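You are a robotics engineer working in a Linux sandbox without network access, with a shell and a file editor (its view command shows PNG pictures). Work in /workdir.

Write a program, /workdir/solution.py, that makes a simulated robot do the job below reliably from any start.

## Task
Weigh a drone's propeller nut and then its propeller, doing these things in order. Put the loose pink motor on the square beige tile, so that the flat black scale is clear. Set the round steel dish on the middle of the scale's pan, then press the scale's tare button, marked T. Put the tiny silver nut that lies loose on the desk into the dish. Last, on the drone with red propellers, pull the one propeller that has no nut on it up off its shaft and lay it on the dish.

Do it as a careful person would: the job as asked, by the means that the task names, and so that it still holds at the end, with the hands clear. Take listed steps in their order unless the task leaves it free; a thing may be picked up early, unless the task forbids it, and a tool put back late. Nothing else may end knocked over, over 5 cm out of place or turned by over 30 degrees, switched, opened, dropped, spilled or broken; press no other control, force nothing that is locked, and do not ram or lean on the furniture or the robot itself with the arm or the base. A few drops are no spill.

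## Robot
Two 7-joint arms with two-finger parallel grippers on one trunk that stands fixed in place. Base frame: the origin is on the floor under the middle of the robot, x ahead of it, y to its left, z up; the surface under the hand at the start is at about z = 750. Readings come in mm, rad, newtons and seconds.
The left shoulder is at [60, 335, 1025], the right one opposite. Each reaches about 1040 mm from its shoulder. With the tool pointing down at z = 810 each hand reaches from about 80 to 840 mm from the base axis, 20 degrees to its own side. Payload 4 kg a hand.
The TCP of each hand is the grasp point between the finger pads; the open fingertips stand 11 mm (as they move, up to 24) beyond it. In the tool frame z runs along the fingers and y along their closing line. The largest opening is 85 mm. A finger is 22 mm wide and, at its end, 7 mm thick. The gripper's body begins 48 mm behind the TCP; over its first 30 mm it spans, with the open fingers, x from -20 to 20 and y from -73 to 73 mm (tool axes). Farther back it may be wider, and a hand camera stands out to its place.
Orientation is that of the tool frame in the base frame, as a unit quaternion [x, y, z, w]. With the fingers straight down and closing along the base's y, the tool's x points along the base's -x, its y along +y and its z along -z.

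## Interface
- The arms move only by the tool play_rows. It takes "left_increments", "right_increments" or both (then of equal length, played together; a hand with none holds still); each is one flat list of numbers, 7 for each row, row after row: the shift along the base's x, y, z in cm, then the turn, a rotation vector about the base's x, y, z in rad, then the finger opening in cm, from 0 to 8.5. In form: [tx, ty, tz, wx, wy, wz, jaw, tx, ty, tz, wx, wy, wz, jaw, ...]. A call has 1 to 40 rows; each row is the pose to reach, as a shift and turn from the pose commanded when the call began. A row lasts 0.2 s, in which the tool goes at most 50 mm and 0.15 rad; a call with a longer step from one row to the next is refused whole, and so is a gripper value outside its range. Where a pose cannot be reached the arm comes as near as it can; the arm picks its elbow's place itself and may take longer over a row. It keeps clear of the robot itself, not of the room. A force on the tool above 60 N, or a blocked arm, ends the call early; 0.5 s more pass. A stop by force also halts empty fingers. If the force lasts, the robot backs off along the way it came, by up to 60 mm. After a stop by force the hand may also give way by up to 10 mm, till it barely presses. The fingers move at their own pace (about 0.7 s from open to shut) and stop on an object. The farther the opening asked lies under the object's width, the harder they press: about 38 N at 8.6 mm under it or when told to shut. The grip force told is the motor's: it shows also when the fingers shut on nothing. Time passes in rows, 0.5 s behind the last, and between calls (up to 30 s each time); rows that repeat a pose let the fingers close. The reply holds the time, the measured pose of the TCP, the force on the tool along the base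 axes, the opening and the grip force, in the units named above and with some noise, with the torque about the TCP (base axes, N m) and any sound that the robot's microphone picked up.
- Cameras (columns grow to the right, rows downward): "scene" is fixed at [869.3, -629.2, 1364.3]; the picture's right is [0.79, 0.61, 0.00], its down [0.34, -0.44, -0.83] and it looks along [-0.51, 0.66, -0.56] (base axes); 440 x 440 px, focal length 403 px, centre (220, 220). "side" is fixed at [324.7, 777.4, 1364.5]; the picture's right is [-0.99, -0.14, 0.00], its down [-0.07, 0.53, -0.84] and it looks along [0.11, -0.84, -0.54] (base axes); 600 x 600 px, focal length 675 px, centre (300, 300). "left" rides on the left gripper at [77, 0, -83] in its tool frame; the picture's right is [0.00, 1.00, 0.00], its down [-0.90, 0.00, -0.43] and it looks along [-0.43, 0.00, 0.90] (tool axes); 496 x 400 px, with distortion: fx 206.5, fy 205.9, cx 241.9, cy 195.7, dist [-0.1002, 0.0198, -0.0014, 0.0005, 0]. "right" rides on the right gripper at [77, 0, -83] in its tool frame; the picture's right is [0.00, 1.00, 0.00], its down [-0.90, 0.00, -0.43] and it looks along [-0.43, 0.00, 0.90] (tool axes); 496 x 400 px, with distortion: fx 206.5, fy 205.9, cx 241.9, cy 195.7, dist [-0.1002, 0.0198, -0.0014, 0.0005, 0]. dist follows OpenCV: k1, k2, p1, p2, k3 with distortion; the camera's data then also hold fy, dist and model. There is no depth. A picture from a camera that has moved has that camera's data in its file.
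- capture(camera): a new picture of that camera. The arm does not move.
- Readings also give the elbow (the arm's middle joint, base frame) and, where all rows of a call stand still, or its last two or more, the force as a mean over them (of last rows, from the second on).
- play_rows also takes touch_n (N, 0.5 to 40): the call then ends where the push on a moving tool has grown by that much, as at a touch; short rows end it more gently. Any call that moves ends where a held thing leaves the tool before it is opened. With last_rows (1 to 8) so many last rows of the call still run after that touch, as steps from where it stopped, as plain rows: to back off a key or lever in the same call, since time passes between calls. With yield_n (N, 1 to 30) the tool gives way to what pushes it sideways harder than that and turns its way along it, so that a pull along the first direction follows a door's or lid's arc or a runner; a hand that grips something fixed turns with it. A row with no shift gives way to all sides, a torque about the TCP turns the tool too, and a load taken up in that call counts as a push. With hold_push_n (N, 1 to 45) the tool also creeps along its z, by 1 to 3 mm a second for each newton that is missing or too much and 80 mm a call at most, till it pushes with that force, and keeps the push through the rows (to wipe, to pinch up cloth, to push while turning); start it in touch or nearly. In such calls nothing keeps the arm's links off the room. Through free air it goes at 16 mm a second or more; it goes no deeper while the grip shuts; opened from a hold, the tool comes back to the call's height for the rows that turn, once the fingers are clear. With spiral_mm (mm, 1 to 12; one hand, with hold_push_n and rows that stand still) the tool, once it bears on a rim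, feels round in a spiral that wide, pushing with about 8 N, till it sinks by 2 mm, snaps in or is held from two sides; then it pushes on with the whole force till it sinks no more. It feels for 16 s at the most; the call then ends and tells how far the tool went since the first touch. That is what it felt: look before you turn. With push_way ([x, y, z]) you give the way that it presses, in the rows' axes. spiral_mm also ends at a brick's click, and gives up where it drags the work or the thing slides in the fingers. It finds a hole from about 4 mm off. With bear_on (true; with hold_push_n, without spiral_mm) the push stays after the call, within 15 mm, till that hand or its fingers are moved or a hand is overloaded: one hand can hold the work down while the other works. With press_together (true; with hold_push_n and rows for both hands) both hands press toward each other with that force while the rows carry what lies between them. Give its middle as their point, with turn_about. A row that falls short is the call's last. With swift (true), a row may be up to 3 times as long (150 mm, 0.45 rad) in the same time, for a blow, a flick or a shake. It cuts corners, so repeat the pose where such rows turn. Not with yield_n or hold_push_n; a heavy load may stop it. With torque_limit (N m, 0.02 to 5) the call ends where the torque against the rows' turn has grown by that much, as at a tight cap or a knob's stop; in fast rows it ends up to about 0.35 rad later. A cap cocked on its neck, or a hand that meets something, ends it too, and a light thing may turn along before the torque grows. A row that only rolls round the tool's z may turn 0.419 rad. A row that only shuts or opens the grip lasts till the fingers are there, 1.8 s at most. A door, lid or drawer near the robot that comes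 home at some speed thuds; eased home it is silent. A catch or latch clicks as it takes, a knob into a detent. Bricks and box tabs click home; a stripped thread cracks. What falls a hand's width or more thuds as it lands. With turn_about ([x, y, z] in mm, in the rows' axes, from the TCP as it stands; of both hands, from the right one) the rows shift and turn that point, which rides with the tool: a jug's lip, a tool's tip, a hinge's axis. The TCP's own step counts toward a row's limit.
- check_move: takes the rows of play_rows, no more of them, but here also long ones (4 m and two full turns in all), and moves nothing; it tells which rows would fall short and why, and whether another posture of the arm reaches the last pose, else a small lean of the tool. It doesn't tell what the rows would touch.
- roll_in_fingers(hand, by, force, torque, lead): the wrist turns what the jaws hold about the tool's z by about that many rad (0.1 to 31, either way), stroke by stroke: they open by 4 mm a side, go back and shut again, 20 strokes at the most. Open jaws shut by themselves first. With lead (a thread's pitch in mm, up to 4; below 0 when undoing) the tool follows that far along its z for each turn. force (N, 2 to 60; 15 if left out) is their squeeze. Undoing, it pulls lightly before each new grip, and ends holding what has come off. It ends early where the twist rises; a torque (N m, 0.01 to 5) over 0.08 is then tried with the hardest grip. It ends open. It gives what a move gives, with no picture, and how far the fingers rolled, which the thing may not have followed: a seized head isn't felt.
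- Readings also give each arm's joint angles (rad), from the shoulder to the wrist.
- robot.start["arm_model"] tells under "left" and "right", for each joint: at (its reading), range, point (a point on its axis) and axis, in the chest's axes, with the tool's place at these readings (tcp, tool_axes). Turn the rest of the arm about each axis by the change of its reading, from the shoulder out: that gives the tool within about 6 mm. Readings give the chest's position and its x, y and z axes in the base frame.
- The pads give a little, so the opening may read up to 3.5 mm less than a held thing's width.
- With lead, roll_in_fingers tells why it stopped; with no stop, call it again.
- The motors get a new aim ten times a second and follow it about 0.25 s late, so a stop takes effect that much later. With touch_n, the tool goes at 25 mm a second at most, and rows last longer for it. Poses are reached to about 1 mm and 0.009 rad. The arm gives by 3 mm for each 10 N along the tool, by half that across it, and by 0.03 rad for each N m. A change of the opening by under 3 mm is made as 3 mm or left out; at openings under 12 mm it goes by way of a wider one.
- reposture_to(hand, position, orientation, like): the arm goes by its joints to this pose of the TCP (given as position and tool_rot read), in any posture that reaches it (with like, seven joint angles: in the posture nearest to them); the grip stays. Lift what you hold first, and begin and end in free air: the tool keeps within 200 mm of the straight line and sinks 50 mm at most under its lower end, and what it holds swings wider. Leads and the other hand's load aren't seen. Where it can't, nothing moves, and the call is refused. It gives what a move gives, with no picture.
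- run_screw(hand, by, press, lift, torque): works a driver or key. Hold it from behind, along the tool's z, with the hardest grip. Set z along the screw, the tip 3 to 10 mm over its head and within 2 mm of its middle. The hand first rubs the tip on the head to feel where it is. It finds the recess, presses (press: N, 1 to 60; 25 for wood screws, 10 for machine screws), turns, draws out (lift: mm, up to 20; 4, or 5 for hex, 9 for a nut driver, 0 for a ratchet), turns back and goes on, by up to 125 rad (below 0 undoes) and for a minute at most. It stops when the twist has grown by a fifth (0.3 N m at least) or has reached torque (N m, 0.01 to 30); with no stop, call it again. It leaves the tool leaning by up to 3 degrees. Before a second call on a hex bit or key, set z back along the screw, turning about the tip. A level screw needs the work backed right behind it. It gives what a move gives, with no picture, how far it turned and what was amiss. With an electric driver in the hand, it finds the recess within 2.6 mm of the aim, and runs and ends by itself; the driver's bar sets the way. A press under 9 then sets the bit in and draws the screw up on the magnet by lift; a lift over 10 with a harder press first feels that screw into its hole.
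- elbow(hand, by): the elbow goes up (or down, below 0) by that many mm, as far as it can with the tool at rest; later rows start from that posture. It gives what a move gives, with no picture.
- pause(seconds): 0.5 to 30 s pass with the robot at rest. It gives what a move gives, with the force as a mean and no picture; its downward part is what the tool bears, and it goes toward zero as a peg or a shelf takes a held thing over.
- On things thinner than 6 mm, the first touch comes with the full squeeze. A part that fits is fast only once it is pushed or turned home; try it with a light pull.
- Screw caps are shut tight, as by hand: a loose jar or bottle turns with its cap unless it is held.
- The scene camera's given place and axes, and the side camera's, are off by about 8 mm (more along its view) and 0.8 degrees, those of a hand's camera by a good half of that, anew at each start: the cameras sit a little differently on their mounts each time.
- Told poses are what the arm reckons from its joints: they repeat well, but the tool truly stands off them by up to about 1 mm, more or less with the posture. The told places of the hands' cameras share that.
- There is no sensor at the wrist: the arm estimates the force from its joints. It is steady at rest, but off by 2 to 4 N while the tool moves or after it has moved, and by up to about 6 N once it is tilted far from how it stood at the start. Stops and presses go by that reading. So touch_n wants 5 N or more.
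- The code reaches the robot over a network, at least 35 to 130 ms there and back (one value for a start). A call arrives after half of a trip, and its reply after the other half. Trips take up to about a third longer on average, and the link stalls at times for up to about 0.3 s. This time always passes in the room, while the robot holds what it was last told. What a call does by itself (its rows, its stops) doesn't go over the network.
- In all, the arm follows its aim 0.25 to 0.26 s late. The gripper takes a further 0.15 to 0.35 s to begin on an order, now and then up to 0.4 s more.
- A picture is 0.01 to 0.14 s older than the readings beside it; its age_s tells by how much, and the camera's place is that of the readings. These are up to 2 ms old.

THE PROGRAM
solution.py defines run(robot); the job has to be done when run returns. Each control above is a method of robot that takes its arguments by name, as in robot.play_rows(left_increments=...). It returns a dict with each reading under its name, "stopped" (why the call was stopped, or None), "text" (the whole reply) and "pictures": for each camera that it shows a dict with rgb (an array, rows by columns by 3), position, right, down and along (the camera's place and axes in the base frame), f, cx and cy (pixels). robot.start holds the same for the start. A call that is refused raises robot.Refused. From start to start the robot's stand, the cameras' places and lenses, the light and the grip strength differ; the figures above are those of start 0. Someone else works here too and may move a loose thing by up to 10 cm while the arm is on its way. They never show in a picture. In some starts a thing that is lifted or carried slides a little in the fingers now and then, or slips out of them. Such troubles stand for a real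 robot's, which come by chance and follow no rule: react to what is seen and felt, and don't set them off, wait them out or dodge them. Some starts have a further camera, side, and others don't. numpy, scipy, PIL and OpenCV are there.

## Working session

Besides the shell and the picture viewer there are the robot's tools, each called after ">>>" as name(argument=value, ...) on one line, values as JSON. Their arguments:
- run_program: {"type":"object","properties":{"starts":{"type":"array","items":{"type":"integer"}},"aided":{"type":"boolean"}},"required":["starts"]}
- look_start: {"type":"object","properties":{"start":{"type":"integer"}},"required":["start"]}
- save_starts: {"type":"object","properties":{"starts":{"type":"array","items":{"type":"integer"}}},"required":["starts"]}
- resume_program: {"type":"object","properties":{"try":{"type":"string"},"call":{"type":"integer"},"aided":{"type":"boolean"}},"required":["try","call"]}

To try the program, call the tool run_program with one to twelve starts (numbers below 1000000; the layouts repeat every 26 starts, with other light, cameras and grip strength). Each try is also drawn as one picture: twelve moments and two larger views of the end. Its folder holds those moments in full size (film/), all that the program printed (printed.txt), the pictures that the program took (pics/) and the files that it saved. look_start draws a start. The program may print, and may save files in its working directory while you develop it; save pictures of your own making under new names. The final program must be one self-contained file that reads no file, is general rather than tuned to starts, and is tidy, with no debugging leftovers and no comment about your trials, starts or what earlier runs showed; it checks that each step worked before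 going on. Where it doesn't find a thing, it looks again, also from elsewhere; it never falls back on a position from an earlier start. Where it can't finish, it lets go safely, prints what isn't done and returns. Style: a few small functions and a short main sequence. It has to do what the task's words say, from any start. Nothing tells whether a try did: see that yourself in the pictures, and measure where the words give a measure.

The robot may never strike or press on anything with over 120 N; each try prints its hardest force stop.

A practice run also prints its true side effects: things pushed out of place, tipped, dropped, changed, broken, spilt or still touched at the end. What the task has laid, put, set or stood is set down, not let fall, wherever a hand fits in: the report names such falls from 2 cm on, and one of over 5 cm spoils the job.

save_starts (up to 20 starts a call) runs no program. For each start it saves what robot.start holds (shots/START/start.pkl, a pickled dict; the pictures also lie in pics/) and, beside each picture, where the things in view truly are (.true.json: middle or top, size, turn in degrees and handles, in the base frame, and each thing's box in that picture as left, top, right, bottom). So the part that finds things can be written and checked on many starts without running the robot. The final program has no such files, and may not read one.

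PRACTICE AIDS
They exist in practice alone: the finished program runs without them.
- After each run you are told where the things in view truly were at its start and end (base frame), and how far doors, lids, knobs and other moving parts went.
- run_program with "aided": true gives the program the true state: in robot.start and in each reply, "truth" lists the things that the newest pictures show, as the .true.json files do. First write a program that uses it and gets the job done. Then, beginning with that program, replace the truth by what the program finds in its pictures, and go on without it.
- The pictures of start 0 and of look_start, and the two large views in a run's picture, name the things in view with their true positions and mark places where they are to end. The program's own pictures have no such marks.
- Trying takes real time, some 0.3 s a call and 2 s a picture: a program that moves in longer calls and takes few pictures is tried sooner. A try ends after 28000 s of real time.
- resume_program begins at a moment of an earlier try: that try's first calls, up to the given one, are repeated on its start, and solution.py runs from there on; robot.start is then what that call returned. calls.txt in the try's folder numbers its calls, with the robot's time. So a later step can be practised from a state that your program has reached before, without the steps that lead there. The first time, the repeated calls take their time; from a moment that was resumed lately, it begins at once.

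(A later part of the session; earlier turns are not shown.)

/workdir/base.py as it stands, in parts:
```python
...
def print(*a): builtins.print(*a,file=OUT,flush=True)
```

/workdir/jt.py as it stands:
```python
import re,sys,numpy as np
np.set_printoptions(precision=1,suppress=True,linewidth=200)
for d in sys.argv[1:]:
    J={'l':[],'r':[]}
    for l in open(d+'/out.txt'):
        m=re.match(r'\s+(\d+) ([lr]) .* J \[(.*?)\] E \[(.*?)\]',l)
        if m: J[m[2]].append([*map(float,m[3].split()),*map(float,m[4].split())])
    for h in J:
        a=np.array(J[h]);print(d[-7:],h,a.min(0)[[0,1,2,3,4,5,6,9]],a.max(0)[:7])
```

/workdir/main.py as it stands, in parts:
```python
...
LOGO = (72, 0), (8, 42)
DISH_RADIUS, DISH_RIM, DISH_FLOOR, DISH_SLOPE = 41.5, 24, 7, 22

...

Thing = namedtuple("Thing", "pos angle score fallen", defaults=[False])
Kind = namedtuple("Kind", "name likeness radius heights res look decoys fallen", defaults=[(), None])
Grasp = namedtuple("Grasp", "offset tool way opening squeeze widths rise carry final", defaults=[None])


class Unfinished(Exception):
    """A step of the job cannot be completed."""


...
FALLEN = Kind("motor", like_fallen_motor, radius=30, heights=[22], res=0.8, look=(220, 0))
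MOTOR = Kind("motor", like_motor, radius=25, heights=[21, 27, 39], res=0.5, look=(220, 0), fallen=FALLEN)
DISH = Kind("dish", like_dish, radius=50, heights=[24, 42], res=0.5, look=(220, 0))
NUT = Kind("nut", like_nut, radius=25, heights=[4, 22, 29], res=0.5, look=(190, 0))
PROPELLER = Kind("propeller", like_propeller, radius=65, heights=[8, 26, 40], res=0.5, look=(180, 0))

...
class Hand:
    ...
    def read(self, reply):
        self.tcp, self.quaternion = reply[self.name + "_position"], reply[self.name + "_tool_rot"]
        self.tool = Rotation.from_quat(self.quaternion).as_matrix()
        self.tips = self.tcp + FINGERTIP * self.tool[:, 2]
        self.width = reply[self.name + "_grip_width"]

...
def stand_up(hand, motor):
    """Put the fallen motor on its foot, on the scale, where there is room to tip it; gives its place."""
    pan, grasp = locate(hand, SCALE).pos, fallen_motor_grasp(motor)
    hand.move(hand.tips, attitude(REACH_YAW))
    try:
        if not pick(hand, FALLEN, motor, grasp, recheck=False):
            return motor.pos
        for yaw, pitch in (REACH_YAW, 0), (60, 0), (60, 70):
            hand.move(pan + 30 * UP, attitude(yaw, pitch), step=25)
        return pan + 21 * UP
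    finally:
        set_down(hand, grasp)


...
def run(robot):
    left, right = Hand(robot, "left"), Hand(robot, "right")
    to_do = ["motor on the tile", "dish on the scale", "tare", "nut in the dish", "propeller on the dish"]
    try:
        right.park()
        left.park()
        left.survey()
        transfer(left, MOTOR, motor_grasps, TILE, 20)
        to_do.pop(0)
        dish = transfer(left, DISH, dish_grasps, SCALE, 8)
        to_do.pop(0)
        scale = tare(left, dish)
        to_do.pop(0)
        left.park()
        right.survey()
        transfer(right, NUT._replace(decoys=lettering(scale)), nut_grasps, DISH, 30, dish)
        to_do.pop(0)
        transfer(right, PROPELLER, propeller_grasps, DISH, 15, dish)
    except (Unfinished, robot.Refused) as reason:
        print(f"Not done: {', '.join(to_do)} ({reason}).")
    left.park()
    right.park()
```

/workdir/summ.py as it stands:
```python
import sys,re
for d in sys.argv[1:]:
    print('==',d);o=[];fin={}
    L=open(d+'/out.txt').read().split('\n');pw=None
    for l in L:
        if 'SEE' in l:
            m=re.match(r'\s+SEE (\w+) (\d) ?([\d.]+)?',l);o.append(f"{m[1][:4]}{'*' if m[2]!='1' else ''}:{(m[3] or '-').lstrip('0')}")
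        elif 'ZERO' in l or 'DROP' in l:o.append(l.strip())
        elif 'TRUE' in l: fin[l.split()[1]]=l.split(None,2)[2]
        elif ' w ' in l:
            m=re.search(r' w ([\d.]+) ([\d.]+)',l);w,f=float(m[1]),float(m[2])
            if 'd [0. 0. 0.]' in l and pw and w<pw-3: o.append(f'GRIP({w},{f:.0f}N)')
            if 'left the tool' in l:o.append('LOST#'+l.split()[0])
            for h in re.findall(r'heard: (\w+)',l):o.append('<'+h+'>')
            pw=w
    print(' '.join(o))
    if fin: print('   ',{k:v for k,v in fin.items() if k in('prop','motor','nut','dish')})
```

```bash
cd /workdir && python summ.py runs/030*; python jt.py runs/030*; grep "TRUE motor" runs/030_start6*/out.txt | cut -c1-100; cat runs/030*/printed.txt
```

```text
== runs/030_start60
tile*:.78 tile:.85 moto*:1.06 moto:1.05 moto:.93 GRIP(28.9,29N) DROPTEST 8 15 GRIP(20.4,0N) tile:.82 moto:1.12 moto:1.30 scal*:1.03 scal:1.39 GRIP(29.2,29N) tile:.85 moto:1.05 moto:1.09 moto:.92 GRIP(28.5,29N) DROPTEST 9 15 GRIP(20.4,0N) tile:.86 moto:.75 moto:.99 moto:.97 GRIP(28.5,29N) tile:.85 moto:1.07 scal*:1.03 scal:1.41 dish*:.97 dish:.98 dish:.75 GRIP(5.9,29N) scal:1.45 dish:.98 scal:1.30 <click> scal:1.47 ZERO True dish:.99 nut*:.82 nut:.85 nut:.75 GRIP(9.6,20N) dish:.99 nut:.77 dish:.98 prop*:.64 prop:.92 prop:.78 GRIP(13.7,14N) <pop> dish:.93 prop:1.04
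    {'motor': '[743.0, 42.0, 762.0] -119.0 0', 'dish': '[399.0, 104.0, 780.0] -89.0 0', 'nut': '[399.0, 103.0, 779.0] -90.0 0', 'prop': '[393.0, 94.0, 793.0] -88.0 0'}
== runs/030_start64
tile*:.80 tile:.83 moto*:1.01 moto:1.03 moto:.87 GRIP(28.9,17N) DROPTEST 8 15 GRIP(19.8,0N) tile:.83 moto:.96 moto:1.02 moto:.91 GRIP(28.9,17N) DROPTEST 0 7 GRIP(19.8,0N) tile:.79 moto:1.24 moto:1.27 scal*:1.04 scal:1.44 GRIP(28.9,17N) tile:.81 moto:1.00 moto:1.02 moto:.83 GRIP(28.9,18N) LOST#104 tile:.81 moto:1.04 moto:.95 GRIP(28.5,16N) LOST#122 tile:.80 moto:1.06 GRIP(28.5,17N) tile:.83 moto:1.03 scal*:1.04 scal:1.48 dish*:.96 dish:.98 dish:.74 GRIP(6.1,19N) LOST#166 scal:1.41 dish:.97 GRIP(6.5,19N) scal:1.45 dish:.99 scal:1.47 <click> scal:1.49 ZERO True dish:.98 nut*:.83 nut:.85 nut:.78 GRIP(9.5,11N) dish:.99 nut:.77 dish:.98 prop*:.52 prop:1.02 prop:.85 GRIP(13.7,7N) <pop> dish:.92 prop:1.10
    {'motor': '[744.0, -4.0, 762.0] -150.0 0', 'dish': '[399.0, 50.0, 780.0] -88.0 0', 'nut': '[400.0, 51.0, 779.0] -147.0 0', 'prop': '[393.0, 42.0, 793.0] -88.0 0'}
start60 l [  -0.6    0.    -1.     0.    -1.     0.1   -0.5 1110. ] [1.1 1.4 0.6 2.1 0.3 2.  2.7]
start60 r [  -0.7    0.    -0.7    0.5   -0.3    0.4   -0.2 1284. ] [0.8 0.9 0.  2.2 0.3 2.  2.6]
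start64 l [  -0.6    0.    -1.1    0.2   -1.     0.1   -0.4 1083. ] [1.5 1.4 0.8 2.2 0.4 2.1 2.7]
start64 r [  -0.7    0.    -1.1    0.5   -0.3    0.4   -0.2 1288. ] [0.9 0.9 0.3 2.3 0.6 2.  2.7]
runs/030_start60/out.txt:      TRUE motor [390.0, 100.0, 774.0] -90.0 0
runs/030_start60/out.txt:      TRUE motor [389.0, 100.0, 774.0] -90.0 0
runs/030_start60/out.txt:      TRUE motor [389.0, 100.0, 790.0] -91.0 0
runs/030_start60/out.txt:      TRUE motor [585.0, 60.0, 764.0] -120.0 74
runs/030_start60/out.txt:      TRUE motor [580.0, 61.0, 760.0] -40.0 77
runs/030_start60/out.txt:      TRUE motor [580.0, 61.0, 760.0] -41.0 77
runs/030_start60/out.txt:      TRUE motor [578.0, 62.0, 760.0] -46.0 76
runs/030_start60/out.txt:      TRUE motor [578.0, 63.0, 800.0] -47.0 76
runs/030_start60/out.txt:      TRUE motor [381.0, 98.0, 808.0] 29.0 84
runs/030_start60/out.txt:      TRUE motor [398.0, 116.0, 807.0] -74.0 84
runs/030_start60/out.txt:      TRUE motor [398.0, 116.0, 788.0] -112.0 15
runs/030_start60/out.txt:      TRUE motor [398.0, 116.0, 775.0] -113.0 14
runs/030_start60/out.txt:      TRUE motor [400.0, 117.0, 774.0] -113.0 0
runs/030_start60/out.txt:      TRUE motor [399.0, 117.0, 774.0] -113.0 0
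runs/030_start60/out.txt:      TRUE motor [399.0, 117.0, 789.0] -112.0 0
runs/030_start60/out.txt:      TRUE motor [631.0, 70.0, 760.0] -119.0 1
runs/030_start60/out.txt:      TRUE motor [631.0, 69.0, 760.0] -115.0 1
runs/030_start60/out.txt:      TRUE motor [631.0, 69.0, 760.0] -114.0 1
runs/030_start60/out.txt:      TRUE motor [631.0, 68.0, 760.0] -116.0 2
runs/030_start60/out.txt:      TRUE motor [631.0, 68.0, 791.0] -116.0 2
runs/030_start60/out.txt:      TRUE motor [743.0, 42.0, 788.0] -118.0 5
runs/030_start60/out.txt:      TRUE motor [744.0, 43.0, 762.0] -118.0 4
runs/030_start60/out.txt:      TRUE motor [743.0, 42.0, 762.0] -119.0 2
runs/030_start60/out.txt:      TRUE motor [743.0, 42.0, 762.0] -119.0 0
runs/030_start64/out.txt:      TRUE motor [390.0, 50.0, 774.0] -90.0 0
runs/030_start64/out.txt:      TRUE motor [389.0, 50.0, 774.0] -90.0 0
runs/030_start64/out.txt:      TRUE motor [389.0, 50.0, 788.0] -90.0 0
runs/030_start64/out.txt:      TRUE motor [588.0, 11.0, 756.0] -92.0 0
runs/030_start64/out.txt:      TRUE motor [588.0, 10.0, 756.0] -92.0 0
runs/030_start64/out.txt:      TRUE motor [588.0, 9.0, 788.0] -92.0 0
runs/030_start64/out.txt:      TRUE motor [689.0, 33.0, 765.0] 131.0 76
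runs/030_start64/out.txt:      TRUE motor [694.0, 32.0, 762.0] 73.0 76
runs/030_start64/out.txt:      TRUE motor [694.0, 32.0, 762.0] 75.0 76
runs/030_start64/out.txt:      TRUE motor [693.0, 33.0, 762.0] 76.0 76
runs/030_start64/out.txt:      TRUE motor [692.0, 33.0, 797.0] 74.0 76
runs/030_start64/out.txt:      TRUE motor [386.0, 62.0, 805.0] 74.0 90
runs/030_start64/out.txt:      TRUE motor [411.0, 60.0, 802.0] -24.0 89
runs/030_start64/out.txt:      TRUE motor [409.0, 55.0, 785.0] 43.0 17
runs/030_start64/out.txt:      TRUE motor [409.0, 54.0, 776.0] 42.0 17
runs/030_start64/out.txt:      TRUE motor [409.0, 54.0, 776.0] 42.0 16
runs/030_start64/out.txt:      TRUE motor [410.0, 57.0, 774.0] 45.0 0
runs/030_start64/out.txt:      TRUE motor [409.0, 57.0, 774.0] 45.0 0
runs/030_start64/out.txt:      TRUE motor [409.0, 58.0, 787.0] 46.0 1
runs/030_start64/out.txt:      TRUE motor [411.0, 51.0, 774.0] 47.0 0
runs/030_start64/out.txt:      TRUE motor [412.0, 52.0, 774.0] 61.0 0
runs/030_start64/out.txt:      TRUE motor [412.0, 51.0, 774.0] 61.0 0
runs/030_start64/out.txt:      TRUE motor [412.0, 51.0, 787.0] 61.0 0
runs/030_start64/out.txt:      TRUE motor [743.0, -5.0, 788.0] -149.0 0
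runs/030_start64/out.txt:      TRUE motor [744.0, -4.0, 762.0] -149.0 0
runs/030_start64/out.txt:      TRUE motor [744.0, -5.0, 762.0] -148.0 0
runs/030_start64/out.txt:      TRUE motor [744.0, -4.0, 762.0] -150.0 0
```

```bash
cd /workdir && cp main.py solution.py && awk '{ if (length($0)>104) print FILENAME": "FNR": "length($0) }' solution.py; grep -n -i "truth\|open(\|pickle\|print" solution.py; python - <<'E'
import ast,re
src=open('/workdir/solution.py').read();t=ast.parse(src)
names=set()
for n in ast.walk(t):
    if isinstance(n,(ast.FunctionDef,ast.ClassDef)): names.add(n.name)
    if isinstance(n,ast.Name) and isinstance(n.ctx,ast.Store): names.add(n.id)
    if isinstance(n,ast.Attribute) and isinstance(n.ctx,ast.Store): names.add(n.attr)
    if isinstance(n,ast.alias): names.add(n.asname or n.name)
    if isinstance(n,ast.arg): names.add(n.arg)
print([n for n in names if len(re.findall(r'\b'+n+r'\b',src))<2])
E
```

```text
solution.py: 293: 105
solution.py: 531: 105
solution.py: 585: 106
602:        print(f"Not done: {', '.join(to_do)} ({reason}).")
['run', 'DISH_FLOOR', 'DISH_RIM']
```

```bash
cd /workdir && python - <<'E'
s=open('main.py').read()
def rep(a,b):
    global s
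    assert s.count(a)==1,(a,s.count(a))
    s=s.replace(a,b)
rep("DISH_RADIUS, DISH_RIM, DISH_FLOOR, DISH_SLOPE = 41.5, 24, 7, 22","\nDISH_RADIUS, DISH_SLOPE = 41.5, 22")
rep('''Thing = namedtuple("Thing", "pos angle score fallen", defaults=[False])
Kind = namedtuple("Kind", "name likeness radius heights res look decoys fallen", defaults=[(), None])
Grasp =''','''Thing = namedtuple("Thing", "pos angle score fallen", defaults=[False])

# heights: of its top over the desk; res: mm a pixel; look: the camera's height and slant over it.
Kind = namedtuple("Kind", "name likeness radius heights res look decoys fallen", defaults=[(), None])

# offset: of the fingertips from the top; way: out of the grasp; widths: of a good hold;
# rise: over what the fingers touched; carry: height over the desk; final: attitude at the goal.
Grasp =''')
rep('''PROPELLER = Kind("propeller", like_propeller, radius=65, heights=[8, 26, 40], res=0.5, look=(180, 0))''','''PROPELLER = Kind("propeller", like_propeller, radius=65, heights=[8, 26, 40], res=0.5, look=(180, 0))''')
rep('''MOTOR = Kind("motor", like_motor, radius=25, heights=[21, 27, 39], res=0.5, look=(220, 0), fallen=FALLEN)''','''MOTOR = Kind("motor", like_motor, radius=25, heights=[21, 27, 39], res=0.5, look=(220, 0),
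             fallen=FALLEN)''')
rep('''"""Put the fallen motor on its foot, on the scale, where there is room to tip it; gives its place."""''','''"""Tip the fallen motor onto its foot on the scale, where there is room; gives its place."""''')
rep('''    to_do = ["motor on the tile", "dish on the scale", "tare", "nut in the dish", "propeller on the dish"]''','''    to_do = ["motor on tile", "dish on scale", "tare", "nut in dish", "propeller on dish"]''')
open('main.py','w').write(s)
E
cp main.py solution.py; sed -n 1,55p solution.py; python -c "import solution"
```

```text
"""Weigh a drone's propeller nut and then its propeller.

Lengths are in mm and angles in degrees, in the base frame. Things are found
with the hand cameras, which are first calibrated against the desk.
"""
import contextlib
import itertools
from collections import namedtuple

import cv2
import numpy as np
from scipy import ndimage, signal
from scipy.optimize import least_squares
from scipy.spatial.transform import Rotation

UP = np.array([0.0, 0.0, 1.0])
DESK = 750.0
CLEAR = DESK + 90           # fingertips this high pass over the low things
HIGH = DESK + 200           # and this high over the tall ones
FINGERTIP = 24.0            # beyond the TCP, with the fingers nearly shut
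REACH_YAW, REACH_PITCH = 160, 28    # hand attitude that reaches the back of the desk
NEAR_YAW = 40               # and the one that keeps the wrist off the shoulder at its front
FRONT, BACK = 230, 550      # where the desk begins, and its back part with the tall things
SURE, FAINT = 0.68, 0.42    # likenesses of a thing in a picture
EASY_POSTURE = [0.0, 0.4, -0.3, 1.8, 0.0, 1.0, 1.0]    # joint angles far from their ends, in rad
TRIES = 8

# Marks on the scale as (middle, size), from the middle of its pan.
DISPLAY = (-104, 0), (24, 60)
BUTTON = (-104, -55), (10, 10)
LOGO = (72, 0), (8, 42)

DISH_RADIUS, DISH_SLOPE = 41.5, 22

# Fingertip places and attitudes from which the left hand surveys the desk.
SURVEY = [((470, 150, 990), (0, 15, 0)), ((430, 260, 960), (40, 0, -20)),
          ((560, 150, 1040), (80, 20, 20)), ((400, 200, 950), (120, 0, -15)),
          ((650, 60, 970), (160, 28, 0)), ((370, 170, 960), (160, 10, 0))]

Thing = namedtuple("Thing", "pos angle score fallen", defaults=[False])

# heights: of its top over the desk; res: mm a pixel; look: the camera's height and slant over it.
Kind = namedtuple("Kind", "name likeness radius heights res look decoys fallen", defaults=[(), None])

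# offset: of the fingertips from the top; way: out of the grasp; widths: of a good hold;
# rise: over what the fingers touched; carry: height over the desk; final: attitude at the goal.
Grasp = namedtuple("Grasp", "offset tool way opening squeeze widths rise carry final", defaults=[None])


class Unfinished(Exception):
    """A step of the job cannot be completed."""


# ---------------------------------------------------------------- geometry
```

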